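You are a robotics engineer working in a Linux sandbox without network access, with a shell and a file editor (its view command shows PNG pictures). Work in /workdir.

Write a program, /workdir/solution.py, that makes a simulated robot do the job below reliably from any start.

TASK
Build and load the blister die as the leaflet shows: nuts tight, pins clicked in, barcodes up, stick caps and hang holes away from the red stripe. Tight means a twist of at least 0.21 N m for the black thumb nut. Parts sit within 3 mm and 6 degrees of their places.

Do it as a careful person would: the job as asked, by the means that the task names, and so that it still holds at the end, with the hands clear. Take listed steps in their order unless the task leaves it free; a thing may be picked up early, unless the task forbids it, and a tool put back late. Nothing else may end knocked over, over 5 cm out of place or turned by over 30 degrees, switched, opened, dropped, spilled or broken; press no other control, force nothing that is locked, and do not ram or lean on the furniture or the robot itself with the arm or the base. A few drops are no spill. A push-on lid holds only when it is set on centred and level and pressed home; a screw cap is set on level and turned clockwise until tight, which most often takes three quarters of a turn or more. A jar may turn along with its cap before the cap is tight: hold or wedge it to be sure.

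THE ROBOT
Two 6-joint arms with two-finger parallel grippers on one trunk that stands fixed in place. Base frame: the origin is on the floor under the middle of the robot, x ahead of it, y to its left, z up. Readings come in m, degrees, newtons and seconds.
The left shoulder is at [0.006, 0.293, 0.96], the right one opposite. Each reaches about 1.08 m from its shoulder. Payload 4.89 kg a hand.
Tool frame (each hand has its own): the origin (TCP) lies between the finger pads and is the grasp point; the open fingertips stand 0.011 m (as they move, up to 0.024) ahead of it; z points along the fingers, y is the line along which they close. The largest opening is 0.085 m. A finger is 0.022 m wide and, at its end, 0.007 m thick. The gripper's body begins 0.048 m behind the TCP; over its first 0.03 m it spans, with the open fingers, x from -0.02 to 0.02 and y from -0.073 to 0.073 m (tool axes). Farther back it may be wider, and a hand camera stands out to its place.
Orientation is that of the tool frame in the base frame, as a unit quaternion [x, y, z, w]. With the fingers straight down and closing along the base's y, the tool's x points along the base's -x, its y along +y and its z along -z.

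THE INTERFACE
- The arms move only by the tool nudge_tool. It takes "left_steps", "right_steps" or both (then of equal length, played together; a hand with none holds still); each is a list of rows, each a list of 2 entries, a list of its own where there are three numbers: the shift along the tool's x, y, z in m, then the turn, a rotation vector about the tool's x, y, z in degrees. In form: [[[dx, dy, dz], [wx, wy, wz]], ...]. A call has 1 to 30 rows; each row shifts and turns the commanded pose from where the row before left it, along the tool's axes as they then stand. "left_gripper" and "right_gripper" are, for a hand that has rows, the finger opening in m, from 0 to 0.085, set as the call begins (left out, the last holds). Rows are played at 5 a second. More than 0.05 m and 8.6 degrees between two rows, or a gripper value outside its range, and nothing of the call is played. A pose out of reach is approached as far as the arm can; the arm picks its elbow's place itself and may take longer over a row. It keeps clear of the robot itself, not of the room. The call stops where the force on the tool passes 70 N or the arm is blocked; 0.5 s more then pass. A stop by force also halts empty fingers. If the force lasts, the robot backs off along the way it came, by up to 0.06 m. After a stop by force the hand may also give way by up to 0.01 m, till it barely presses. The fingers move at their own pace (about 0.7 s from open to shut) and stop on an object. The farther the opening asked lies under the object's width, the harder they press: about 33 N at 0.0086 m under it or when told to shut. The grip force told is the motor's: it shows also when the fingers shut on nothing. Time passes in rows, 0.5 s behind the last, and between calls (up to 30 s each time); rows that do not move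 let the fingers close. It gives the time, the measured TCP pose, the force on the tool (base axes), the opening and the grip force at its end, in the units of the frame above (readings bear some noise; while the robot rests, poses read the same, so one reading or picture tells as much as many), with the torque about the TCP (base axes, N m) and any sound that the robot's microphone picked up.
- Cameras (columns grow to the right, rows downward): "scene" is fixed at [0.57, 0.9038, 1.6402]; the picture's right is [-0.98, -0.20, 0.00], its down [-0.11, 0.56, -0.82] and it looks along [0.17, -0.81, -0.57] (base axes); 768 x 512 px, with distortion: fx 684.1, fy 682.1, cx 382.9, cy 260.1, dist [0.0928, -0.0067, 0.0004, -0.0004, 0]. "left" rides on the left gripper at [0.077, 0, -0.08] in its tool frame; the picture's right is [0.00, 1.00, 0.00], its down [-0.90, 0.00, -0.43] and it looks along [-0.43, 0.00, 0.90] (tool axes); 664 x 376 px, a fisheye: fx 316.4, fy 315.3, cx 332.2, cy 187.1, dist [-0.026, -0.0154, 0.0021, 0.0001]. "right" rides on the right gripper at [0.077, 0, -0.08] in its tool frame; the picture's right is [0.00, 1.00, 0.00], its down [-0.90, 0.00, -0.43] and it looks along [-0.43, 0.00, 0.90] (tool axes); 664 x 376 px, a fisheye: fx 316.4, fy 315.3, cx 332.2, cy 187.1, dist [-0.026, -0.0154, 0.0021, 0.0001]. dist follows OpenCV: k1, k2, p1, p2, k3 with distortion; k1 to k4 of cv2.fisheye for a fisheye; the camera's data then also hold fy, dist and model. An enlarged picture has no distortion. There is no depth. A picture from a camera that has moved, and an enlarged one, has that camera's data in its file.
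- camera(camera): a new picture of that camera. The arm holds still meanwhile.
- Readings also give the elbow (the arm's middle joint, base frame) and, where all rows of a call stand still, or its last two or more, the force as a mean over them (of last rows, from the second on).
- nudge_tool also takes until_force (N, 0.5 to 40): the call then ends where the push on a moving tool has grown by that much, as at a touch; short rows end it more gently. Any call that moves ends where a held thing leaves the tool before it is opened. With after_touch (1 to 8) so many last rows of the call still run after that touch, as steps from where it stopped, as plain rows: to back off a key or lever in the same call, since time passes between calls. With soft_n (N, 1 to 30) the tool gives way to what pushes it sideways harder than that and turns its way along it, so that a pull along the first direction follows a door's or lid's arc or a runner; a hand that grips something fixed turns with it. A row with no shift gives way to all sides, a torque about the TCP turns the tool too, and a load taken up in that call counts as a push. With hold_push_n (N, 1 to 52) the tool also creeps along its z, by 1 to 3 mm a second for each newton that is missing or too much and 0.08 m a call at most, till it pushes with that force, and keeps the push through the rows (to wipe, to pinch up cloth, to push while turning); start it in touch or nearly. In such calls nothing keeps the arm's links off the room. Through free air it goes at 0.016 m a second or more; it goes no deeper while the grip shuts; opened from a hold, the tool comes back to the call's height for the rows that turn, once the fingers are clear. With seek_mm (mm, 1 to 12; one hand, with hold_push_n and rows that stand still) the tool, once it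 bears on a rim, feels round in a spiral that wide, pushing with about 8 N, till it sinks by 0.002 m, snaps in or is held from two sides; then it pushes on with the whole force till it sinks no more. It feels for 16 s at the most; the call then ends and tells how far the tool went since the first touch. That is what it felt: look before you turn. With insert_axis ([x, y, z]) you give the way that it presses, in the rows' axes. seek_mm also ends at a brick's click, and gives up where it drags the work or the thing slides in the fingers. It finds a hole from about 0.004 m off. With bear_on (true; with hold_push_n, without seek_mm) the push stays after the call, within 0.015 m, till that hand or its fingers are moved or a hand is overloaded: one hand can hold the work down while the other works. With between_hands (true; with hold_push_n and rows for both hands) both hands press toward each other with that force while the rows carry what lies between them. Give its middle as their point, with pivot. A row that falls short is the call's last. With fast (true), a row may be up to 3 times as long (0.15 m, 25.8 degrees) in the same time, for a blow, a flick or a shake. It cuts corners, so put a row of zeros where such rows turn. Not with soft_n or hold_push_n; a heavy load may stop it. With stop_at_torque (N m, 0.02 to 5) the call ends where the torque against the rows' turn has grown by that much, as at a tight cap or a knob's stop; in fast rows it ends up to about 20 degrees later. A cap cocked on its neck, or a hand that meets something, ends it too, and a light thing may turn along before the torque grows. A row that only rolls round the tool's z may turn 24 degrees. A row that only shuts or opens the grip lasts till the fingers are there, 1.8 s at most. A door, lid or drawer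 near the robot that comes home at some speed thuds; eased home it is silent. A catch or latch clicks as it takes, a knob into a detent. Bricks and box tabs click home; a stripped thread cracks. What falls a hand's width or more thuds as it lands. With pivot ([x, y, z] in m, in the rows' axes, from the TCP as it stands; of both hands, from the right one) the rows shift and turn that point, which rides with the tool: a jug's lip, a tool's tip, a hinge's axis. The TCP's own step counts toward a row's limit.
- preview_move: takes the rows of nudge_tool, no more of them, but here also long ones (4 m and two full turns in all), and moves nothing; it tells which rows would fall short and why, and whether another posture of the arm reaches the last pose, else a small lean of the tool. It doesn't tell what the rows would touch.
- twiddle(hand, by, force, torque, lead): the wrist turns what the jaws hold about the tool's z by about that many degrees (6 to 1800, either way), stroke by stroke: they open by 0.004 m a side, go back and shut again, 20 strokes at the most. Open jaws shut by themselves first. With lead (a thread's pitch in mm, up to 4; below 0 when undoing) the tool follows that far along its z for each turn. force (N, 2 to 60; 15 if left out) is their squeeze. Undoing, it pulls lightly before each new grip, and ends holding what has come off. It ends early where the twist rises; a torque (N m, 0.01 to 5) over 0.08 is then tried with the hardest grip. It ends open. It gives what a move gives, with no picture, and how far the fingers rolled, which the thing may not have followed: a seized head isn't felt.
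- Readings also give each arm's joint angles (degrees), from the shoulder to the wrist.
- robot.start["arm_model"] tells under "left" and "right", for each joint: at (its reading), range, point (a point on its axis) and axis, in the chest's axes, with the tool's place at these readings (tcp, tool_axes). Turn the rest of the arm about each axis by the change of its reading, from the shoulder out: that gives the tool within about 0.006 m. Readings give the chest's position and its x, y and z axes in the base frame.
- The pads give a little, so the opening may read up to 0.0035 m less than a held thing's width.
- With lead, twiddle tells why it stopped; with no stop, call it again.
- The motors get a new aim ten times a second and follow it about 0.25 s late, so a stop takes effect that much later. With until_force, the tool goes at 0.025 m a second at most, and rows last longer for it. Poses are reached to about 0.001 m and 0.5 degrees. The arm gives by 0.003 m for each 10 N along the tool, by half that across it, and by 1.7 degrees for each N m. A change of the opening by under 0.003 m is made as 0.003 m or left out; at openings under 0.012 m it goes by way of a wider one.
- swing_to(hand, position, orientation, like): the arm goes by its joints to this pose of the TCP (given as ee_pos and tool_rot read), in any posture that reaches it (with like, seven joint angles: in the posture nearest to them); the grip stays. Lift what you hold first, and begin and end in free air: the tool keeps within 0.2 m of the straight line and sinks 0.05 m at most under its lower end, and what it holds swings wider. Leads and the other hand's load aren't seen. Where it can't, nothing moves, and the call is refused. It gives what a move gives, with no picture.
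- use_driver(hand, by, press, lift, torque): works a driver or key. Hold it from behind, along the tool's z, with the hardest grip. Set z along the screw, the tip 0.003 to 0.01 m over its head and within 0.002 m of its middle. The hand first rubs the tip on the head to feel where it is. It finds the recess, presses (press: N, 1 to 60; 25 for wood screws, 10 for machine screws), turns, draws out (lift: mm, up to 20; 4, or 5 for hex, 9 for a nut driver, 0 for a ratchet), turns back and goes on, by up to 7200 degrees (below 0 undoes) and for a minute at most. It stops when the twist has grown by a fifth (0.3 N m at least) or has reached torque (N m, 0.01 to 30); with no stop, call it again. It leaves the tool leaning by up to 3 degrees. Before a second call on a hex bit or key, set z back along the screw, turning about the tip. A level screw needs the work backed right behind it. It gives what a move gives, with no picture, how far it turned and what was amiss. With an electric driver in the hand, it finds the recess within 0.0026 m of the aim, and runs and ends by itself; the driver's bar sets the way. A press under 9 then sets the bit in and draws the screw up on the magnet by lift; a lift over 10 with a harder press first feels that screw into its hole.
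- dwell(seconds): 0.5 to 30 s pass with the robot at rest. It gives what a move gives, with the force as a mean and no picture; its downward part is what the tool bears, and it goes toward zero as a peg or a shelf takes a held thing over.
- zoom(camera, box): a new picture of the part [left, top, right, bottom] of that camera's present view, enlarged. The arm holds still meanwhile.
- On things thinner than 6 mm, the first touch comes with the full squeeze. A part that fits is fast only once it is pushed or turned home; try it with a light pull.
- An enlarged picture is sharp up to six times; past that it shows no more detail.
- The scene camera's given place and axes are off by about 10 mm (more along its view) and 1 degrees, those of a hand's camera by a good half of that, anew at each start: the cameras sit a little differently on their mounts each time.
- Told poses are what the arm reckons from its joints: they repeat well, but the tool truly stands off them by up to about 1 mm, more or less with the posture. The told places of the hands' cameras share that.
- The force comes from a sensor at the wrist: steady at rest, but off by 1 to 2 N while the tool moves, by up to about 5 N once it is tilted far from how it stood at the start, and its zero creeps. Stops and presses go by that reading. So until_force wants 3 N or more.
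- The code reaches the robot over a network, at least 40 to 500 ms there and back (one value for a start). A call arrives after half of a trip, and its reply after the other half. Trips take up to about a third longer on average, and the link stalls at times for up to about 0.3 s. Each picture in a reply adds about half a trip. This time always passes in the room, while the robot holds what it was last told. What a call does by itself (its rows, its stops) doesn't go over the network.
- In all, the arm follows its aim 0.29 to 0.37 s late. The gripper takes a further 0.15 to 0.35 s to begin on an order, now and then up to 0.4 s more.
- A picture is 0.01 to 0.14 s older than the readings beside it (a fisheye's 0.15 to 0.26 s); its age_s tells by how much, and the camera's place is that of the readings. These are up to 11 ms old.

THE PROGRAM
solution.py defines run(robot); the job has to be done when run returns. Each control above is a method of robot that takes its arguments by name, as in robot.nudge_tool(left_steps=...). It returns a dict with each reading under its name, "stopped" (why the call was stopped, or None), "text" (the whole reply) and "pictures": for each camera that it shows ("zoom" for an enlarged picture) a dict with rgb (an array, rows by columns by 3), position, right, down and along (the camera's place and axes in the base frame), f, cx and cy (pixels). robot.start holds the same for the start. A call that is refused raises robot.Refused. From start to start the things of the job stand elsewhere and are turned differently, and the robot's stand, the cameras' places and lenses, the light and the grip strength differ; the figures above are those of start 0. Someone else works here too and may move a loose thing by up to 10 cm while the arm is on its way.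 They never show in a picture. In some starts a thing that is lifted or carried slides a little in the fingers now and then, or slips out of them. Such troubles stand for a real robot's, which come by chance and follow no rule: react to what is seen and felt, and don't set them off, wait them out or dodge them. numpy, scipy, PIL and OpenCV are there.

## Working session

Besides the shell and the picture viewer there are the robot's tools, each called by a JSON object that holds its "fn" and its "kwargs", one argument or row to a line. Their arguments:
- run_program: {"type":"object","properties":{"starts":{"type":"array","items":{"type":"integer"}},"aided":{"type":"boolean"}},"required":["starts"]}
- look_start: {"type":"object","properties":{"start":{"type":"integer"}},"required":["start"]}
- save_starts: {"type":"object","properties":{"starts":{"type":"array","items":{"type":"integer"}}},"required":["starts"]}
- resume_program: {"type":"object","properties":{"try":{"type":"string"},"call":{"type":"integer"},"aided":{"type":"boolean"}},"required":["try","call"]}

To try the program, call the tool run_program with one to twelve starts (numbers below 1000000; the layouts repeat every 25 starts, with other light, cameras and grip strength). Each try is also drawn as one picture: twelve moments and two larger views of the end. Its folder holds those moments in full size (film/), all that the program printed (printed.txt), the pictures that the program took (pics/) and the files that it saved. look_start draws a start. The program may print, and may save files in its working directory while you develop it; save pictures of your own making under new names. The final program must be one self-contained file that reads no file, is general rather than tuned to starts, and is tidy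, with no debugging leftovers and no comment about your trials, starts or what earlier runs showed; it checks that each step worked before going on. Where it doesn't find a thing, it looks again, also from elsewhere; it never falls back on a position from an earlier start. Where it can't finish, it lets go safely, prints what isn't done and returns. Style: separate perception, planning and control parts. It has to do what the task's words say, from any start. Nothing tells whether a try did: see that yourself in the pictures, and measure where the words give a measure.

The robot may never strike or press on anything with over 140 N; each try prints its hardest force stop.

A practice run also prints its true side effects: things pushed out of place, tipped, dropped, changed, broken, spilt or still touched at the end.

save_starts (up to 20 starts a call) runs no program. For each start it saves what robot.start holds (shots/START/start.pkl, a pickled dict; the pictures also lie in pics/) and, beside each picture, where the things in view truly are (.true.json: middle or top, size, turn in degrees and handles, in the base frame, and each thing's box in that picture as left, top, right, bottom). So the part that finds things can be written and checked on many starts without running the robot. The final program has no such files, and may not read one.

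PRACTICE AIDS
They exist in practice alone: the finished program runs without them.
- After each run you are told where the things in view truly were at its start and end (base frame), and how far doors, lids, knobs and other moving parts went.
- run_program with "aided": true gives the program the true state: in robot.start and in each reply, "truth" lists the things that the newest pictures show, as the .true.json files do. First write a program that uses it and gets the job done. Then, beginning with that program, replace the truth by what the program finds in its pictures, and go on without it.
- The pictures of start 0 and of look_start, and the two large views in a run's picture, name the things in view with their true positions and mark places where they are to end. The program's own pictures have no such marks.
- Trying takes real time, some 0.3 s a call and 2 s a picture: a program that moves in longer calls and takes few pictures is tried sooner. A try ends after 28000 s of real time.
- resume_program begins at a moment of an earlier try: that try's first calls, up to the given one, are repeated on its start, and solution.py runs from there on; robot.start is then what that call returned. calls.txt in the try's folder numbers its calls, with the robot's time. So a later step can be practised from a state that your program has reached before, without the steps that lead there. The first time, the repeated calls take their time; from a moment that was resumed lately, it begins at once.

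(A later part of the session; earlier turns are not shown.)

{"fn": "run_program", "kwargs": {
  "starts": [62,63,64,66,67,69,70,73,84,85]
}}

```text
start 62: the program ran to its end; ended at 1197 s after 855 calls; force stops 0; side effects: none; picture: runs/025_start62/film.png
truly, at the start (base frame, m): nest board middle [0.851, 0.06, 0.765], turned -90.0 degrees; riser bar middle [0.663, 0.142, 0.752], turned 144.0 degrees; trial blister middle [0.854, -0.737, 0.755], turned -115.0 degrees; trial glue stick middle [0.703, -0.735, 0.752], turned -21.0 degrees; trial card middle [0.787, -0.493, 0.758], turned -99.0 degrees; riser bar middle [0.668, -0.035, 0.752], turned 32.0 degrees; trial blister middle [0.637, -0.536, 0.755], turned -172.0 degrees; trial glue stick middle [0.672, -0.401, 0.752], turned -77.0 degrees; trial card middle [0.847, -0.596, 0.758], turned -95.0 degrees; guide pin middle [0.583, -0.014, 0.746], turned 72.0 degrees; guide pin middle [0.748, -0.108, 0.746], turned 64.0 degrees; guide pin middle [0.845, -0.4, 0.746], turned 79.0 degrees; guide pin middle [0.939, -0.381, 0.746], turned 175.0 degrees; guide pin middle [0.96, -0.239, 0.746], turned -36.0 degrees; guide pin middle [0.695, -0.247, 0.746], turned 75.0 degrees; black thumb nut middle [0.705, -0.173, 0.748], turned 40.0 degrees
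truly, at the end (base frame, m): nest board middle [0.851, 0.06, 0.765], turned -90.0 degrees; riser bar middle [0.64, 0.158, 0.752], turned 80.0 degrees; trial blister middle [0.854, -0.737, 0.755], turned -115.0 degrees; trial glue stick middle [0.703, -0.735, 0.752], turned -21.0 degrees; trial card middle [0.787, -0.493, 0.758], turned -99.0 degrees; riser bar middle [0.806, -0.354, 0.764], turned 90.0 degrees; trial blister middle [0.637, -0.536, 0.755], turned -172.0 degrees; trial glue stick middle [0.672, -0.401, 0.752], turned -77.0 degrees; trial card middle [0.847, -0.596, 0.758], turned -95.0 degrees; guide pin middle [0.649, -0.232, 0.758], turned 95.0 degrees; guide pin middle [0.649, -0.267, 0.758], turned 144.0 degrees; guide pin middle [0.65, -0.16, 0.758], turned 168.0 degrees; guide pin middle [0.649, -0.304, 0.758], turned -156.0 degrees; guide pin middle [0.65, -0.196, 0.758], turned 122.0 degrees; guide pin middle [0.65, -0.34, 0.758], turned -48.0 degrees; black thumb nut middle [0.705, -0.173, 0.748], turned 40.0 degrees
Trying again: the right arm was stopped in row 4 (right hand): the held thing left the tool; the commanded pose is now the m
Trying again: a riser bar doesn't go over the studs
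Trying again: something lies where a riser bar is to be laid down
Trying again: no riser bar could be taken
Giving up: a riser bar is not to be found
Not done: riser bar 2 of 2, nest board 1 of 1, thumb nut 1 of 2, thumb nut 2 of 2, guide pin 1 of 6, guide pin

start 63: the program ran to its end; ended at 1875 s after 1113 calls; force stops 0; side effects: none; picture: runs/025_start63/film.png
truly, at the start (base frame, m): nest board middle [0.862, 0.14, 0.765], turned -100.0 degrees; riser bar middle [0.649, 0.167, 0.752], turned 5.0 degrees; trial blister middle [0.664, -0.415, 0.755], turned -76.0 degrees; trial glue stick middle [0.677, -0.74, 0.752], turned 38.0 degrees; trial card middle [0.853, -0.403, 0.758], turned -80.0 degrees; riser bar middle [0.701, 0.025, 0.752], turned -5.0 degrees; trial blister middle [0.629, -0.551, 0.755], turned 164.0 degrees; trial glue stick middle [0.796, -0.642, 0.752], turned -19.0 degrees; trial card middle [0.82, -0.517, 0.758], turned -77.0 degrees; guide pin middle [0.912, -0.143, 0.746], turned 60.0 degrees; guide pin middle [0.601, -0.003, 0.746], turned 72.0 degrees; guide pin middle [0.933, -0.035, 0.746], turned -101.0 degrees; guide pin middle [0.916, -0.271, 0.746], turned -85.0 degrees; guide pin middle [0.711, -0.52, 0.746], turned -83.0 degrees; guide pin middle [0.851, -0.055, 0.746], turned 80.0 degrees; black thumb nut middle [0.705, 0.154, 0.748], turned 136.0 degrees
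truly, at the end (base frame, m): nest board middle [0.811, -0.2, 0.781], turned -90.0 degrees; riser bar middle [0.805, -0.304, 0.764], turned -90.0 degrees; trial blister middle [0.664, -0.415, 0.755], turned -76.0 degrees; trial glue stick middle [0.677, -0.74, 0.752], turned 38.0 degrees; trial card middle [0.853, -0.403, 0.758], turned -80.0 degrees; riser bar middle [0.805, -0.096, 0.764], turned -90.0 degrees; trial blister middle [0.629, -0.551, 0.755], turned 164.0 degrees; trial glue stick middle [0.796, -0.642, 0.752], turned -19.0 degrees; trial card middle [0.82, -0.517, 0.758], turned -77.0 degrees; guide pin middle [0.887, -0.165, 0.792], turned 144.0 degrees; guide pin middle [0.765, -0.27, 0.792], turned -84.0 degrees; guide pin middle [0.649, -0.217, 0.758], turned 144.0 degrees; guide pin middle [0.65, -0.108, 0.758], turned 97.0 degrees; guide pin middle [0.887, -0.236, 0.792], turned -15.0 degrees; guide pin middle [0.85, -0.2, 0.792], turned 153.0 degrees; black thumb nut middle [0.805, -0.304, 0.794], turned 107.0 degrees
Trying again: the right arm fell short of its aim
Trying again: a guide pin doesn't click in
Trying again: a standing guide pin doesn't sit where it should
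Not done: guide pin 4 of 6, guide pin 5 of 6, guide pin 6 of 6, blister 1 of 2, blister 2 of 2, glue stick 1 o

start 64: the program ran to its end; ended at 1013 s after 696 calls; force stops 0; side effects: none; picture: runs/025_start64/film.png
truly, at the start (base frame, m): nest board middle [0.855, 0.1, 0.765], turned -86.0 degrees; riser bar middle [0.668, 0.11, 0.752], turned 169.0 degrees; trial blister middle [0.736, -0.551, 0.755], turned -64.0 degrees; trial glue stick middle [0.794, -0.704, 0.752], turned 46.0 degrees; trial card middle [0.907, -0.461, 0.758], turned -111.0 degrees; riser bar middle [0.715, -0.057, 0.752], turned 7.0 degrees; trial blister middle [0.651, -0.753, 0.755], turned -74.0 degrees; trial glue stick middle [0.898, -0.722, 0.752], turned -174.0 degrees; trial card middle [0.937, -0.591, 0.758], turned -105.0 degrees; guide pin middle [0.646, -0.026, 0.746], turned -43.0 degrees; guide pin middle [0.648, -0.396, 0.746], turned 55.0 degrees; guide pin middle [0.885, -0.381, 0.746], turned -127.0 degrees; guide pin middle [0.599, -0.352, 0.746], turned 1.0 degrees; guide pin middle [0.903, -0.074, 0.746], turned 80.0 degrees; guide pin middle [0.769, -0.125, 0.746], turned 91.0 degrees; black thumb nut middle [0.707, -0.306, 0.748], turned 63.0 degrees
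truly, at the end (base frame, m): nest board middle [0.812, -0.25, 0.781], turned -90.0 degrees; riser bar middle [0.805, -0.355, 0.764], turned 90.0 degrees; trial blister middle [0.736, -0.551, 0.755], turned -64.0 degrees; trial glue stick middle [0.794, -0.704, 0.752], turned 46.0 degrees; trial card middle [0.907, -0.461, 0.758], turned -111.0 degrees; riser bar middle [0.806, -0.147, 0.764], turned -90.0 degrees; trial blister middle [0.651, -0.753, 0.755], turned -74.0 degrees; trial glue stick middle [0.898, -0.722, 0.752], turned -174.0 degrees; trial card middle [0.937, -0.591, 0.758], turned -105.0 degrees; guide pin middle [0.888, -0.286, 0.792], turned 146.0 degrees; guide pin middle [0.76, -0.25, 0.792], turned -35.0 degrees; guide pin middle [0.761, -0.322, 0.792], turned 74.0 degrees; guide pin middle [0.888, -0.215, 0.792], turned -161.0 degrees; guide pin middle [0.852, -0.251, 0.792], turned 107.0 degrees; guide pin middle [0.769, -0.125, 0.746], turned 91.0 degrees; black thumb nut middle [0.805, -0.146, 0.794], turned 80.0 degrees
Giving up: no guide pin can be reached
Not done: guide pin 6 of 6, blister 1 of 2, blister 2 of 2, glue stick 1 of 2, glue stick 2 of 2, card 1 of 2,

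start 66: the program ran to its end; ended at 1636 s after 1202 calls; force stops 0; side effects: wj die pin4 on the floor; picture: runs/025_start66/film.png
truly, at the start (base frame, m): nest board middle [0.949, 0.133, 0.765], turned -74.0 degrees; riser bar middle [0.681, 0.115, 0.752], turned -17.0 degrees; trial blister middle [0.741, -0.394, 0.755], turned -85.0 degrees; trial glue stick middle [0.738, -0.551, 0.752], turned 106.0 degrees; trial card middle [0.903, -0.406, 0.758], turned -88.0 degrees; riser bar middle [0.756, 0.134, 0.752], turned 5.0 degrees; trial blister middle [0.733, -0.467, 0.755], turned -90.0 degrees; trial glue stick middle [0.707, -0.687, 0.752], turned 134.0 degrees; trial card middle [0.991, -0.546, 0.758], turned -92.0 degrees; guide pin middle [0.688, 0.012, 0.746], turned -1.0 degrees; guide pin middle [0.734, -0.28, 0.746], turned 140.0 degrees; guide pin middle [0.748, -0.076, 0.746], turned -52.0 degrees; guide pin middle [0.64, -0.185, 0.746], turned 129.0 degrees; guide pin middle [0.779, -0.336, 0.746], turned -2.0 degrees; guide pin middle [0.982, -0.483, 0.746], turned 126.0 degrees; black thumb nut middle [0.818, -0.053, 0.748], turned 47.0 degrees
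truly, at the end (base frame, m): nest board middle [0.861, -0.201, 0.781], turned -90.0 degrees; riser bar middle [0.856, -0.304, 0.764], turned -90.0 degrees; trial blister middle [0.741, -0.394, 0.755], turned -85.0 degrees; trial glue stick middle [0.738, -0.551, 0.752], turned 106.0 degrees; trial card middle [0.903, -0.406, 0.758], turned -88.0 degrees; riser bar middle [0.855, -0.095, 0.764], turned -90.0 degrees; trial blister middle [0.733, -0.467, 0.755], turned -90.0 degrees; trial glue stick middle [0.707, -0.687, 0.752], turned 134.0 degrees; trial card middle [0.991, -0.546, 0.758], turned -92.0 degrees; guide pin middle [0.937, -0.237, 0.792], turned 76.0 degrees; guide pin middle [0.812, -0.272, 0.795], turned -165.0 degrees; guide pin middle [0.937, -0.165, 0.792], turned 159.0 degrees; guide pin middle [0.888, 0.042, 0.006], turned -33.0 degrees; guide pin middle [0.9, -0.201, 0.792], turned 88.0 degrees; guide pin middle [0.7, -0.218, 0.758], turned -159.0 degrees; black thumb nut middle [0.855, -0.096, 0.794], turned 136.0 degrees
Trying again: the right arm was stopped in row 22 (right hand): the held thing left the tool; the commanded pose is now the 
Trying again: the right arm was stopped in row 19 (right hand): the held thing left the tool; the commanded pose is now the 
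Giving up: a guide pin is not to be found
Trying again: the right arm was stopped in row 4 (right hand): the held thing left the tool; the commanded pose is now the m
Trying again: a guide pin doesn't click in
Giving up: a guide pin can't be pressed
Not done: guide pin 4 of 6, guide pin 5 of 6, guide pin 6 of 6, blister 1 of 2, blister 2 of 2, glue stick 1 o

start 67: the program ran to its end; ended at 1149 s after 774 calls; force stops 0; side effects: none; picture: runs/025_start67/film.png
truly, at the start (base frame, m): nest board middle [0.911, 0.154, 0.765], turned -93.0 degrees; riser bar middle [0.664, 0.121, 0.752], turned -1.0 degrees; trial blister middle [0.76, -0.374, 0.755], turned 80.0 degrees; trial glue stick middle [0.864, -0.644, 0.752], turned 166.0 degrees; trial card middle [0.925, -0.434, 0.758], turned -89.0 degrees; riser bar middle [0.75, 0.227, 0.752], turned 162.0 degrees; trial blister middle [0.772, -0.536, 0.755], turned 84.0 degrees; trial glue stick middle [0.657, -0.387, 0.752], turned -178.0 degrees; trial card middle [0.938, -0.528, 0.758], turned -87.0 degrees; guide pin middle [0.671, -0.018, 0.746], turned 119.0 degrees; guide pin middle [0.747, -0.166, 0.746], turned 76.0 degrees; guide pin middle [0.795, -0.043, 0.746], turned -104.0 degrees; guide pin middle [0.756, -0.015, 0.746], turned -55.0 degrees; guide pin middle [0.762, -0.219, 0.746], turned -170.0 degrees; guide pin middle [0.921, -0.367, 0.746], turned 156.0 degrees; black thumb nut middle [0.757, 0.033, 0.748], turned 3.0 degrees
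truly, at the end (base frame, m): nest board middle [0.862, -0.199, 0.781], turned -90.0 degrees; riser bar middle [0.856, -0.304, 0.764], turned -90.0 degrees; trial blister middle [0.76, -0.374, 0.755], turned 80.0 degrees; trial glue stick middle [0.864, -0.644, 0.752], turned 166.0 degrees; trial card middle [0.925, -0.434, 0.758], turned -89.0 degrees; riser bar middle [0.855, -0.096, 0.764], turned 90.0 degrees; trial blister middle [0.772, -0.536, 0.755], turned 84.0 degrees; trial glue stick middle [0.657, -0.387, 0.752], turned -178.0 degrees; trial card middle [0.938, -0.528, 0.758], turned -87.0 degrees; guide pin middle [0.701, -0.253, 0.758], turned 155.0 degrees; guide pin middle [0.948, -0.23, 0.758], turned 83.0 degrees; guide pin middle [0.7, -0.29, 0.758], turned 142.0 degrees; guide pin middle [0.699, -0.11, 0.758], turned 161.0 degrees; guide pin middle [0.701, -0.181, 0.758], turned 96.0 degrees; guide pin middle [0.7, -0.218, 0.758], turned 122.0 degrees; black thumb nut middle [0.855, -0.304, 0.794], turned -13.0 degrees
Trying again: a guide pin doesn't click in
Trying again: a standing guide pin doesn't sit where it should
Giving up: no guide pin can be reached
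Not done: guide pin 1 of 6, guide pin 2 of 6, guide pin 3 of 6, guide pin 4 of 6, guide pin 5 of 6, guide pin

start 69: the program ran to its end; ended at 1736 s after 1245 calls; force stops 0; side effects: none; picture: runs/025_start69/film.png
truly, at the start (base frame, m): nest board middle [0.924, 0.145, 0.765], turned -79.0 degrees; riser bar middle [0.696, 0.1, 0.752], turned -1.0 degrees; trial blister middle [0.77, -0.399, 0.755], turned -81.0 degrees; trial glue stick middle [0.703, -0.581, 0.752], turned -117.0 degrees; trial card middle [0.96, -0.424, 0.758], turned -61.0 degrees; riser bar middle [0.748, 0.066, 0.752], turned -1.0 degrees; trial blister middle [0.727, -0.492, 0.755], turned -102.0 degrees; trial glue stick middle [0.947, -0.621, 0.752], turned -101.0 degrees; trial card middle [0.908, -0.537, 0.758], turned -85.0 degrees; guide pin middle [0.788, -0.064, 0.746], turned 58.0 degrees; guide pin middle [0.688, -0.017, 0.746], turned -147.0 degrees; guide pin middle [0.91, -0.328, 0.746], turned 176.0 degrees; guide pin middle [0.651, -0.352, 0.746], turned -151.0 degrees; guide pin middle [1.024, -0.33, 0.746], turned -142.0 degrees; guide pin middle [0.872, -0.018, 0.746], turned -77.0 degrees; black thumb nut middle [0.757, -0.152, 0.748], turned 126.0 degrees
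truly, at the end (base frame, m): nest board middle [0.861, -0.201, 0.781], turned -90.0 degrees; riser bar middle [0.856, -0.305, 0.764], turned -90.0 degrees; trial blister middle [0.77, -0.399, 0.755], turned -81.0 degrees; trial glue stick middle [0.703, -0.581, 0.752], turned -117.0 degrees; trial card middle [0.96, -0.424, 0.758], turned -61.0 degrees; riser bar middle [0.855, -0.096, 0.764], turned -90.0 degrees; trial blister middle [0.727, -0.492, 0.755], turned -102.0 degrees; trial glue stick middle [0.947, -0.621, 0.752], turned -101.0 degrees; trial card middle [0.908, -0.537, 0.758], turned -85.0 degrees; guide pin middle [0.937, -0.237, 0.792], turned 86.0 degrees; guide pin middle [0.939, -0.164, 0.796], turned -45.0 degrees; guide pin middle [0.699, -0.112, 0.758], turned 121.0 degrees; guide pin middle [0.699, -0.183, 0.758], turned 162.0 degrees; guide pin middle [0.7, -0.256, 0.758], turned 144.0 degrees; guide pin middle [0.699, -0.22, 0.758], turned 148.0 degrees; black thumb nut middle [0.855, -0.096, 0.794], turned 147.0 degrees
Trying again: a guide pin doesn't click in
Trying again: a standing guide pin doesn't sit where it should
Not done: guide pin 2 of 6, guide pin 3 of 6, guide pin 4 of 6, guide pin 5 of 6, guide pin 6 of 6, blister 1

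start 70: the program ran to its end; ended at 5779 s after 3463 calls; force stops 0; side effects: none; picture: runs/025_start70/film.png
truly, at the start (base frame, m): nest board middle [0.846, 0.103, 0.765], turned -75.0 degrees; riser bar middle [0.649, 0.038, 0.752], turned -178.0 degrees; trial blister middle [0.681, -0.419, 0.755], turned -80.0 degrees; trial glue stick middle [0.863, -0.711, 0.752], turned 172.0 degrees; trial card middle [0.888, -0.481, 0.758], turned -68.0 degrees; riser bar middle [0.694, 0.095, 0.752], turned 2.0 degrees; trial blister middle [0.704, -0.595, 0.755], turned 71.0 degrees; trial glue stick middle [0.75, -0.705, 0.752], turned -41.0 degrees; trial card middle [0.894, -0.584, 0.758], turned -90.0 degrees; guide pin middle [0.778, -0.075, 0.746], turned 119.0 degrees; guide pin middle [0.858, -0.11, 0.746], turned 57.0 degrees; guide pin middle [0.918, -0.211, 0.746], turned 92.0 degrees; guide pin middle [0.761, -0.418, 0.746], turned -145.0 degrees; guide pin middle [0.598, -0.186, 0.746], turned 5.0 degrees; guide pin middle [0.91, -0.121, 0.746], turned 61.0 degrees; black thumb nut middle [0.674, -0.087, 0.748], turned 127.0 degrees
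truly, at the end (base frame, m): nest board middle [0.811, -0.25, 0.781], turned -90.0 degrees; riser bar middle [0.805, -0.146, 0.764], turned 90.0 degrees; trial blister middle [0.681, -0.419, 0.755], turned -80.0 degrees; trial glue stick middle [0.863, -0.711, 0.752], turned 172.0 degrees; trial card middle [0.888, -0.481, 0.758], turned -68.0 degrees; riser bar middle [0.805, -0.355, 0.764], turned -90.0 degrees; trial blister middle [0.704, -0.595, 0.755], turned 71.0 degrees; trial glue stick middle [0.75, -0.705, 0.752], turned -41.0 degrees; trial card middle [0.894, -0.584, 0.758], turned -90.0 degrees; guide pin middle [0.887, -0.214, 0.792], turned -141.0 degrees; guide pin middle [0.887, -0.286, 0.792], turned 145.0 degrees; guide pin middle [0.85, -0.25, 0.792], turned 104.0 degrees; guide pin middle [0.761, -0.418, 0.746], turned -145.0 degrees; guide pin middle [0.76, -0.322, 0.792], turned 167.0 degrees; guide pin middle [0.773, -0.252, 0.792], turned -92.0 degrees; black thumb nut middle [0.805, -0.354, 0.794], turned 109.0 degrees
Trying again: no guide pin could be taken
Trying again: a guide pin doesn't click in
Trying again: a guide pin doesn't find its hole in the board
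Trying again: no standing guide pin could be taken
Not done: guide pin 5 of 6, guide pin 6 of 6, blister 1 of 2, blister 2 of 2, glue stick 1 of 2, glue stick 2

start 73: the program ran to its end; ended at 1644 s after 1216 calls; force stops 0; side effects: none; picture: runs/025_start73/film.png
truly, at the start (base frame, m): nest board middle [0.923, 0.149, 0.765], turned -94.0 degrees; riser bar middle [0.697, 0.095, 0.752], turned -6.0 degrees; trial blister middle [0.987, -0.688, 0.755], turned 109.0 degrees; trial glue stick middle [0.733, -0.587, 0.752], turned -97.0 degrees; trial card middle [0.954, -0.402, 0.758], turned -116.0 degrees; riser bar middle [0.762, 0.177, 0.752], turned 1.0 degrees; trial blister middle [0.762, -0.501, 0.755], turned -97.0 degrees; trial glue stick middle [0.781, -0.705, 0.752], turned 8.0 degrees; trial card middle [0.929, -0.527, 0.758], turned -87.0 degrees; guide pin middle [0.758, 0.043, 0.746], turned -96.0 degrees; guide pin middle [0.775, -0.337, 0.746], turned 72.0 degrees; guide pin middle [0.788, -0.006, 0.746], turned 127.0 degrees; guide pin middle [0.778, -0.406, 0.746], turned 113.0 degrees; guide pin middle [0.848, -0.394, 0.746], turned -79.0 degrees; guide pin middle [0.672, -0.435, 0.746], turned -162.0 degrees; black thumb nut middle [0.909, -0.061, 0.748], turned 66.0 degrees
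truly, at the end (base frame, m): nest board middle [0.862, -0.2, 0.781], turned -90.0 degrees; riser bar middle [0.854, -0.304, 0.764], turned -90.0 degrees; trial blister middle [0.856, -0.164, 0.772], turned 90.0 degrees; trial glue stick middle [0.854, -0.238, 0.772], turned -90.0 degrees; trial card middle [0.856, -0.164, 0.788], turned -90.0 degrees; riser bar middle [0.856, -0.096, 0.764], turned -90.0 degrees; trial blister middle [0.855, -0.237, 0.772], turned -90.0 degrees; trial glue stick middle [0.858, -0.164, 0.772], turned -90.0 degrees; trial card middle [0.855, -0.236, 0.788], turned -90.0 degrees; guide pin middle [0.901, -0.2, 0.792], turned 89.0 degrees; guide pin middle [0.937, -0.236, 0.792], turned -71.0 degrees; guide pin middle [0.938, -0.165, 0.793], turned 156.0 degrees; guide pin middle [0.811, -0.128, 0.792], turned 156.0 degrees; guide pin middle [0.811, -0.2, 0.792], turned 159.0 degrees; guide pin middle [0.81, -0.272, 0.792], turned 150.0 degrees; black thumb nut middle [0.855, -0.096, 0.794], turned 115.0 degrees
Trying again: the right arm fell short of its aim
Trying again: a guide pin doesn't click in
Trying again: a standing guide pin doesn't sit where it should
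Trying again: the right arm was stopped in row 2 (right hand): the held thing left the tool; the commanded pose is now the m
Trying again: a card doesn't go into its nest
Done: the die is built and loaded.

start 84: the program ran to its end; ended at 1570 s after 996 calls; force stops 0; side effects: none; picture: runs/025_start84/film.png
truly, at the start (base frame, m): nest board middle [0.943, 0.153, 0.765], turned -108.0 degrees; riser bar middle [0.639, 0.145, 0.752], turned 176.0 degrees; trial blister middle [0.981, -0.611, 0.755], turned -84.0 degrees; trial glue stick middle [0.764, -0.585, 0.752], turned 169.0 degrees; trial card middle [0.91, -0.377, 0.758], turned -108.0 degrees; riser bar middle [0.745, 0.027, 0.752], turned -2.0 degrees; trial blister middle [0.702, -0.396, 0.755], turned 49.0 degrees; trial glue stick middle [0.759, -0.723, 0.752], turned -22.0 degrees; trial card middle [0.93, -0.511, 0.758], turned -106.0 degrees; guide pin middle [0.652, 0.027, 0.746], turned 24.0 degrees; guide pin middle [0.798, -0.47, 0.746], turned -100.0 degrees; guide pin middle [0.967, -0.284, 0.746], turned -17.0 degrees; guide pin middle [0.631, -0.204, 0.746], turned -163.0 degrees; guide pin middle [0.762, -0.313, 0.746], turned -143.0 degrees; guide pin middle [0.705, -0.538, 0.746], turned 83.0 degrees; black thumb nut middle [0.662, -0.05, 0.748], turned 151.0 degrees
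truly, at the end (base frame, m): nest board middle [0.862, -0.199, 0.781], turned -90.0 degrees; riser bar middle [0.855, -0.303, 0.764], turned 90.0 degrees; trial blister middle [0.856, -0.163, 0.772], turned -91.0 degrees; trial glue stick middle [0.858, -0.235, 0.772], turned -90.0 degrees; trial card middle [0.855, -0.163, 0.788], turned -90.0 degrees; riser bar middle [0.855, -0.095, 0.764], turned -90.0 degrees; trial blister middle [0.857, -0.235, 0.772], turned 90.0 degrees; trial glue stick middle [0.856, -0.163, 0.772], turned -90.0 degrees; trial card middle [0.855, -0.234, 0.788], turned -90.0 degrees; guide pin middle [0.938, -0.235, 0.792], turned 53.0 degrees; guide pin middle [0.901, -0.199, 0.792], turned 154.0 degrees; guide pin middle [0.811, -0.199, 0.792], turned 66.0 degrees; guide pin middle [0.937, -0.163, 0.792], turned 162.0 degrees; guide pin middle [0.811, -0.271, 0.792], turned 134.0 degrees; guide pin middle [0.811, -0.127, 0.792], turned 143.0 degrees; black thumb nut middle [0.855, -0.096, 0.794], turned 149.0 degrees
Trying again: the right arm was stopped in row 2 (right hand): the held thing left the tool; the commanded pose is now the m
Trying again: a glue stick doesn't go into its nest
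Done: the die is built and loaded.

start 85: the program ran to its end; ended at 1824 s after 1254 calls; force stops 0; side effects: none; picture: runs/025_start85/film.png
truly, at the start (base frame, m): nest board middle [0.891, 0.031, 0.765], turned -74.0 degrees; riser bar middle [0.63, -0.011, 0.752], turned -16.0 degrees; trial blister middle [0.677, -0.488, 0.755], turned -82.0 degrees; trial glue stick middle [0.708, -0.774, 0.752], turned 179.0 degrees; trial card middle [0.844, -0.518, 0.758], turned -74.0 degrees; riser bar middle [0.726, 0.058, 0.752], turned 7.0 degrees; trial blister middle [0.665, -0.622, 0.755], turned 73.0 degrees; trial glue stick middle [0.907, -0.745, 0.752], turned 118.0 degrees; trial card middle [0.848, -0.632, 0.758], turned -91.0 degrees; guide pin middle [0.794, -0.504, 0.746], turned 87.0 degrees; guide pin middle [0.876, -0.164, 0.746], turned 134.0 degrees; guide pin middle [0.713, -0.295, 0.746], turned -171.0 degrees; guide pin middle [0.712, -0.135, 0.746], turned -91.0 degrees; guide pin middle [0.605, -0.228, 0.746], turned 63.0 degrees; guide pin middle [0.706, -0.38, 0.746], turned 95.0 degrees; black thumb nut middle [0.705, -0.216, 0.748], turned -148.0 degrees
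truly, at the end (base frame, m): nest board middle [0.811, -0.299, 0.781], turned -90.0 degrees; riser bar middle [0.806, -0.404, 0.764], turned -90.0 degrees; trial blister middle [0.677, -0.488, 0.755], turned -82.0 degrees; trial glue stick middle [0.708, -0.774, 0.752], turned 179.0 degrees; trial card middle [0.879, -0.507, 0.758], turned -14.0 degrees; riser bar middle [0.804, -0.196, 0.764], turned -90.0 degrees; trial blister middle [0.665, -0.622, 0.755], turned 73.0 degrees; trial glue stick middle [0.907, -0.745, 0.752], turned 118.0 degrees; trial card middle [0.848, -0.632, 0.758], turned -91.0 degrees; guide pin middle [0.649, -0.211, 0.758], turned -42.0 degrees; guide pin middle [0.649, -0.246, 0.758], turned -54.0 degrees; guide pin middle [0.65, -0.354, 0.758], turned -143.0 degrees; guide pin middle [0.649, -0.318, 0.758], turned -160.0 degrees; guide pin middle [0.649, -0.283, 0.758], turned 128.0 degrees; guide pin middle [0.65, -0.391, 0.758], turned 144.0 degrees; black thumb nut middle [0.805, -0.404, 0.794], turned -155.0 degrees
Trying again: the left arm was stopped in row 13 (left hand): the held thing left the tool; the commanded pose is now the me
Trying again: a thumb nut has slipped out of the fingers
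Trying again: no thumb nut could be taken
Not done: thumb nut 2 of 2, guide pin 1 of 6, guide pin 2 of 6, guide pin 3 of 6, guide pin 4 of 6, guide pin
```

```bash
cd /workdir/dev; ls; ls src exp snaps; wc -l src/*.py; ls ../runs | tail -15; cat /tmp/shuf.txt | tail -30
```

```text
ba.py
bad.sh
base0.py
build.sh
cal1.py
cal2.py
cal3.py
cal4.py
dies.py
dry.py
ev1.py
ev2.py
exp
geo1.py
geo2.py
geo3.py
geo4.py
kin0.py
lib.py
montage.py
names.py
pl1.py
plan_view.py
show.py
shuffle.py
snaps
src
st.py
t.py
t10.py
t11.py
t12.py
t13.py
t14.py
t2.py
t3.py
t4.py
t5.py
t6.py
t7.py
t8.py
t9.py
tools.py
exp:
calib0.py
data1.py
dbg.py
grip1.py
log.py
m1.py
m2.py
m3.py
m4.py
m5.py
sq.py
survey.py
sv.py

snaps:
src_020
src_022
src_025

src:
00_header.py
10_geometry.py
20_camera.py
30_fit.py
35_parts.py
40_find.py
45_world.py
50_kin.py
55_grips.py
57_relay.py
60_paths.py
70_control.py
72_bench.py
75_handling.py
80_job.py
    15 src/00_header.py
   208 src/10_geometry.py
   103 src/20_camera.py
   194 src/30_fit.py
   148 src/35_parts.py
   169 src/40_find.py
   195 src/45_world.py
    64 src/50_kin.py
   204 src/55_grips.py
    96 src/57_relay.py
    50 src/60_paths.py
   148 src/70_control.py
   204 src/72_bench.py
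   191 src/75_handling.py
   242 src/80_job.py
  2231 total
022_start72
022_start74
022_start75
023_start4
024_start4
025_start62
025_start63
025_start64
025_start66
025_start67
025_start69
025_start70
025_start73
025_start84
025_start85
170 undone [] sim 1000s calls 517 cpu 13s hits [] []
171 undone [] sim 1021s calls 527 cpu 14s hits [] []
172 undone [] sim 1003s calls 516 cpu 14s hits [] []
173 undone [] sim 1002s calls 516 cpu 13s hits [] [('r bar', -85, 426, -150, 175)]
174 undone [] sim 1041s calls 532 cpu 17s hits [] []
175 undone [] sim 1064s calls 545 cpu 19s hits [] []
176 undone [] sim 1025s calls 530 cpu 14s hits [] []
177 undone [] sim 1000s calls 513 cpu 14s hits [] []
178 undone [] sim 957s calls 499 cpu 15s hits [] []
179 undone [] sim 957s calls 491 cpu 11s hits [] []
180 undone [] sim 1004s calls 517 cpu 12s hits [] []
181 undone [] sim 1002s calls 515 cpu 17s hits [] []
182 undone [] sim 957s calls 490 cpu 10s hits [] []
183 undone [] sim 1008s calls 526 cpu 16s hits [] []
184 undone [] sim 1002s calls 515 cpu 14s hits [] []
185 undone [] sim 1043s calls 541 cpu 17s hits [] [('card', 39, -218, 73, -208)]
186 undone [] sim 965s calls 500 cpu 14s hits [] []
187 undone [] sim 1003s calls 515 cpu 13s hits [] []
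188 undone [] sim 977s calls 501 cpu 13s hits [] []
189 undone [] sim 1031s calls 528 cpu 14s hits [] []
190 undone [] sim 982s calls 502 cpu 15s hits [] []
191 undone [] sim 1020s calls 528 cpu 20s hits [] [('ister', -138, -165, -175, -175)]
192 undone [] sim 999s calls 516 cpu 12s hits [] []
193 undone [] sim 1016s calls 518 cpu 13s hits [] []
194 undone [] sim 1044s calls 533 cpu 12s hits [] []
195 undone [] sim 1022s calls 519 cpu 11s hits [] []
196 undone [] sim 1005s calls 525 cpu 17s hits [] []
197 undone [] sim 1040s calls 532 cpu 14s hits [] []
198 undone [] sim 1036s calls 530 cpu 14s hits [] []
199 undone [] sim 959s calls 489 cpu 11s hits [] []
```

```bash
cd /workdir/dev; cat src/80_job.py
```

```text
# ----------------------------------------------------------------------------
# The job
# ----------------------------------------------------------------------------

class Job:
    """The leaflet's steps. The pins lie flat, so each is first stood in the rack and then taken from above."""
    ATTEMPTS = 8
    TIGHT, LEAD = 0.24, 1.25 * MM
    HARDEST_PRESS = 50.0

    def __init__(self, robot):
        self.bench = Bench(robot)
        self.scout = Scout(self.bench)
        self.carrier = Carrier(self.bench, self.scout)
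        self.arm = self.bench.right

    @property
    def world(self):
        return self.bench.world

    def seat(self, place, height):
        return self.world.die @ Pose.level(*(place + UP * height * MM))

    def steps(self):
        """Each step's name, its method and its place on the die."""
        groups = [("riser bar", self.set_riser, STUDS), ("nest board", self.set_board, [mm(0, 0, 0)]),
                  ("thumb nut", self.screw_on_nut, STUDS), ("guide pin", self.click_in_pin, PIN_HOLES),
                  ("blister", self.load_blister, NESTS), ("glue stick", self.load_stick, NESTS),
                  ("card", self.load_card, NESTS)]
        return [(f"{name} {n} of {len(places)}", method, place)
                for name, method, places in groups for n, place in enumerate(places, 1)]

    def work(self):
        """Does the steps in their order till one fails; returns the names of those that aren't done."""
        steps = self.steps()
        if self.persist(self.scout.survey):
            for wanted in range(1, PIN.count + 1):
                if not self.persist(self.rack_pins, wanted):
                    break
            self.persist(self.carrier.clear_round_die)
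            while steps and self.persist(*steps[0][1:]):
                steps.pop(0)
        return [name for name, _, _ in steps]

    def persist(self, action, *arguments):
        """Repeats an action till it has worked; returns whether it has. Either way the hand ends empty."""
        for attempt in range(self.ATTEMPTS):
            try:
                if attempt:
                    self.carrier.recover()
                action(*arguments)
                return True
            except OutOfReach as trouble:
                print("Giving up:", trouble)
                break
            except Trouble as trouble:
                print("Trying again:", trouble)
        with suppress(Trouble):
            self.carrier.free_hand()
        return False

    def seated(self, kind, seat):
        """The part that is at a seat already, from an earlier attempt or because it has slipped in; or None."""
        self.bench.use(self.arm)
        for part in self.world.parts:
            if part.kind is kind and np.linalg.norm((part.pose.p - seat.p)[:2]) < 3 * MM and part.state == "home":
                return part
        part = Part(kind, seat, state="home")
        if kind.family in self.world.lost and self.world.missing(kind) > 0 and self.scout.sits(part):
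            self.world.parts.append(part)
            return part
        return None

    def rack_pins(self, wanted):
        """Stands pins in the rack till so many stand there or in the board, and none lies astray."""
        while sum(part.kind is STANDING_PIN for part in self.world.parts) < wanted or self.world.loose(STRAY_PIN):
            if self.world.loose(PIN, STRAY_PIN):
                self.rack_pin()
            else:
                self.scout.search(PIN)

    def rack_pin(self):
        taken = Solid.union(part.solid for part in self.world.loose(STANDING_PIN))
        holes = [hole for hole in self.world.die(RACK_HOLES) if taken.distance(hole) > 5 * MM]
        self.carrier.fetch(PIN, *(Pose(hole + UP * 3.5 * MM, PIN_UPRIGHT.R) for hole in holes))
        pose, tool = self.carrier.carry(7 * MM)
        if not self.carrier.find_hole(tool, 7 * MM, 2 * MM, 4.0):
            raise Trouble("a guide pin doesn't find its hole in the rack")
        self.bench.load.part.kind = STANDING_PIN
        pin = self.carrier.let_go(Pose.level(*pose.raised(-3.5 * MM).p), "loose")
        pin.failed.clear()
        self.scout.confirm(pin)

    def thread_on(self, kind, seat, entry):
        """Lowers a part over the studs."""
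        self.carrier.fetch(kind, seat)
        _, tool = self.carrier.carry(entry + 3 * MM)
        for _ in range(3):
            height = self.arm.feel_down(tool.raised(-2 * MM), 8.0)
            self.carrier.check_load()
            if height < 5 * MM:
                return self.carrier.let_go(seat, "home")
            self.arm.seek(10.0, 4 * MM)
        raise Trouble(f"a {kind.name} doesn't go over the studs")

    def set_riser(self, stud):
        seat = self.seat(stud, 24)
        self.scout.confirm(self.seated(RISER, seat) or self.thread_on(RISER, seat, 45 * MM))

    def set_board(self, middle):
        seat = self.seat(middle, 34)
        self.scout.confirm(self.seated(BOARD, seat) or self.thread_on(BOARD, seat, 21 * MM))

    def screw_on_nut(self, stud):
        start, seat = self.seat(stud, 57.6), self.seat(stud, 50)
        self.tighten(self.seated(NUT, start) or self.start_nut(start), seat)

    def start_nut(self, start):
        """Sets a nut on the top of its stud."""
        self.carrier.fetch(NUT, start.raised(3.4 * MM))
        _, tool = self.carrier.carry(3 * MM)
        if self.arm.feel_down(tool.raised(-6 * MM), 5.0) > 4.5 * MM:
            self.arm.seek(6.0, 3 * MM)
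        self.carrier.check_load()
        return self.carrier.let_go(start, "home")

    def tighten(self, nut, seat):
        """Runs a nut down in long, light strokes, then draws it up in small steps with a hard grip."""
        arm, light, hard = self.arm, 25 * MM, 16 * MM
        grip = pinch(mm(0, 0, -8), 4.5 * MM, 28 * MM, 0, 0)
        self.bench.travel((nut.pose @ grip).raised(HOVER), 28 * MM + PLAY)
        arm.settle((nut.pose @ grip).raised(17 * MM))
        if arm.feel_down(nut.pose @ grip, 5.0) > 5 * MM:
            raise Trouble("the fingers don't get round a thumb nut")
        for stroke in range(16):
            self.regrip(nut, light, 150)
            sink = min(self.LEAD * 300 / 360, arm.aim.p[2] - (seat @ grip).p[2])
            resists = arm.roll(300, sink, stop_at_torque=0.08)
            nut.pose = nut.pose.at_height(arm.aim.p[2] - grip.p[2])
            if (resists or stroke > 11) and self.draw_up(self.regrip(nut, hard, 100)):
                break
        else:
            raise Trouble("a thumb nut doesn't get tight")
        arm.set_fingers(28 * MM + PLAY)
        nut.pose = seat
        arm.rise(HOVER)

    def regrip(self, nut, shut, roll):
        """Opens, turns the wrist back to this roll and shuts again; returns the twist read with open fingers."""
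        self.arm.set_fingers(28 * MM + PLAY)
        self.arm.roll(self.arm.reach.solve(self.arm.aim)[1] - roll, rest=4)
        idle = self.arm.twist
        self.arm.set_fingers(shut)
        if not self.arm.pressing or self.arm.opening < 25.5 * MM:
            self.arm.set_fingers(28 * MM + PLAY)
            self.scout.miss(nut)
            raise Trouble("a thumb nut isn't on its stud")
        return idle

    def draw_up(self, idle):
        """Turns on in small steps till the readings add up to a twist well over that of a tight nut."""
        excess = 0.0
        for _ in range(40):
            self.arm.roll(3.0, rest=1)
            excess += max(0.0, self.arm.twist - idle - self.TIGHT)
            if excess > 0.2:
                return True
        return False

    def click_in_pin(self, hole):
        seat = self.seat(hole, 34)
        self.arm.sounds.clear()
        pin = self.seated(STANDING_PIN, seat) or self.start_pin(seat)
        if not self.arm.heard("snap"):
            self.press_home(pin)
        self.scout.confirm(pin)

    def start_pin(self, seat):
        """Sets a pin in its hole in the board, and pushes it in as far as the grip can."""
        self.rack_pins(1 + sum(part.kind is STANDING_PIN and part.state == "home" for part in self.world.parts))
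        self.carrier.fetch(STANDING_PIN, seat)
        _, tool = self.carrier.carry(10.5 * MM)
        if not self.carrier.find_hole(tool, 10.5 * MM, 7.2 * MM, 10.0):
            raise Trouble("a guide pin doesn't find its hole in the board")
        self.push_in(tool)
        return self.carrier.let_go(seat, "home")

    def press_home(self, pin):
        """Presses on a pin's tip with the shut fingers. One that jams is noted as loose, to be set in anew."""
        arm, stance = self.arm, Site.source(self.arm.reach, self.world, pin, grips=PRESSES).first_stance()
        if stance is None:
            raise OutOfReach("a guide pin can't be pressed")
        tool = stance.tool
        self.bench.travel(tool.raised(30 * MM), 0.0)
        arm.settle(tool.raised(9 * MM))
        touch = arm.feel_down(tool.raised(-4 * MM), 5.0, speed=0.012) - 4 * MM
        height = self.push_in(tool)
        arm.move(arm.aim.at_height(tool.p[2] + 20 * MM), speed=0.05)
        arm.move(tool.raised(HOVER), opening=30 * MM, speed=0.1, rest=2)
        if not arm.heard("snap") and abs(touch) > 1.7 * MM:
            self.scout.confirm(pin)
            pin.pose, pin.state = pin.pose.raised(max(0.0, height)), "loose"
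            raise Trouble("a guide pin doesn't click in")

    def push_in(self, tool):
        """Pushes harder and harder till a pin clicks, then lets up; returns how far above `tool` the hand is."""
        arm, idle = self.arm, self.arm.force[2]
        for _ in range(12):
            if arm.heard("snap") or arm.force[2] - idle > self.HARDEST_PRESS or arm.pose.p[2] < tool.p[2] - 2 * MM:
                break
            arm.play([arm.aim.raised(-4 * MM)], rest=1)
        arm.move(arm.aim.at_height(arm.pose.p[2]), rest=1)
        return arm.pose.p[2] - tool.p[2]

    def lay_in(self, kind, seat, clear, drop):
        """Lowers a light part from `clear` above its seat and lets it go from `drop` above it."""
        self.carrier.fetch(kind, seat.raised(drop))
        _, tool = self.carrier.carry(clear - drop)
        if self.arm.feel_down(tool, 3.0) > 3 * MM:
            raise Trouble(f"a {kind.name} doesn't go into its nest")
        return self.carrier.let_go(seat, "home")

    def load_blister(self, nest):
        seat = self.seat(nest, 35)
        self.scout.confirm(self.seated(BLISTER, seat) or self.lay_in(BLISTER, seat, 34 * MM, 7 * MM))

    def load_stick(self, nest):
        seat = self.seat(nest, 16.5)
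        self.scout.confirm(self.seated(STICK, seat) or self.lay_in(STICK, seat, 40 * MM, 24 * MM))

    def load_card(self, nest):
        seat = self.seat(nest, 35.8)
        self.scout.confirm(self.seated(CARD, seat) or self.lay_in(CARD, seat, 22 * MM, 6 * MM))


def run(robot):
    job = Job(robot)
    undone = job.work()
    if job.world:
        job.persist(job.bench.park)
    print("Not done: " + ", ".join(undone) if undone else "Done: the die is built and loaded.")
```

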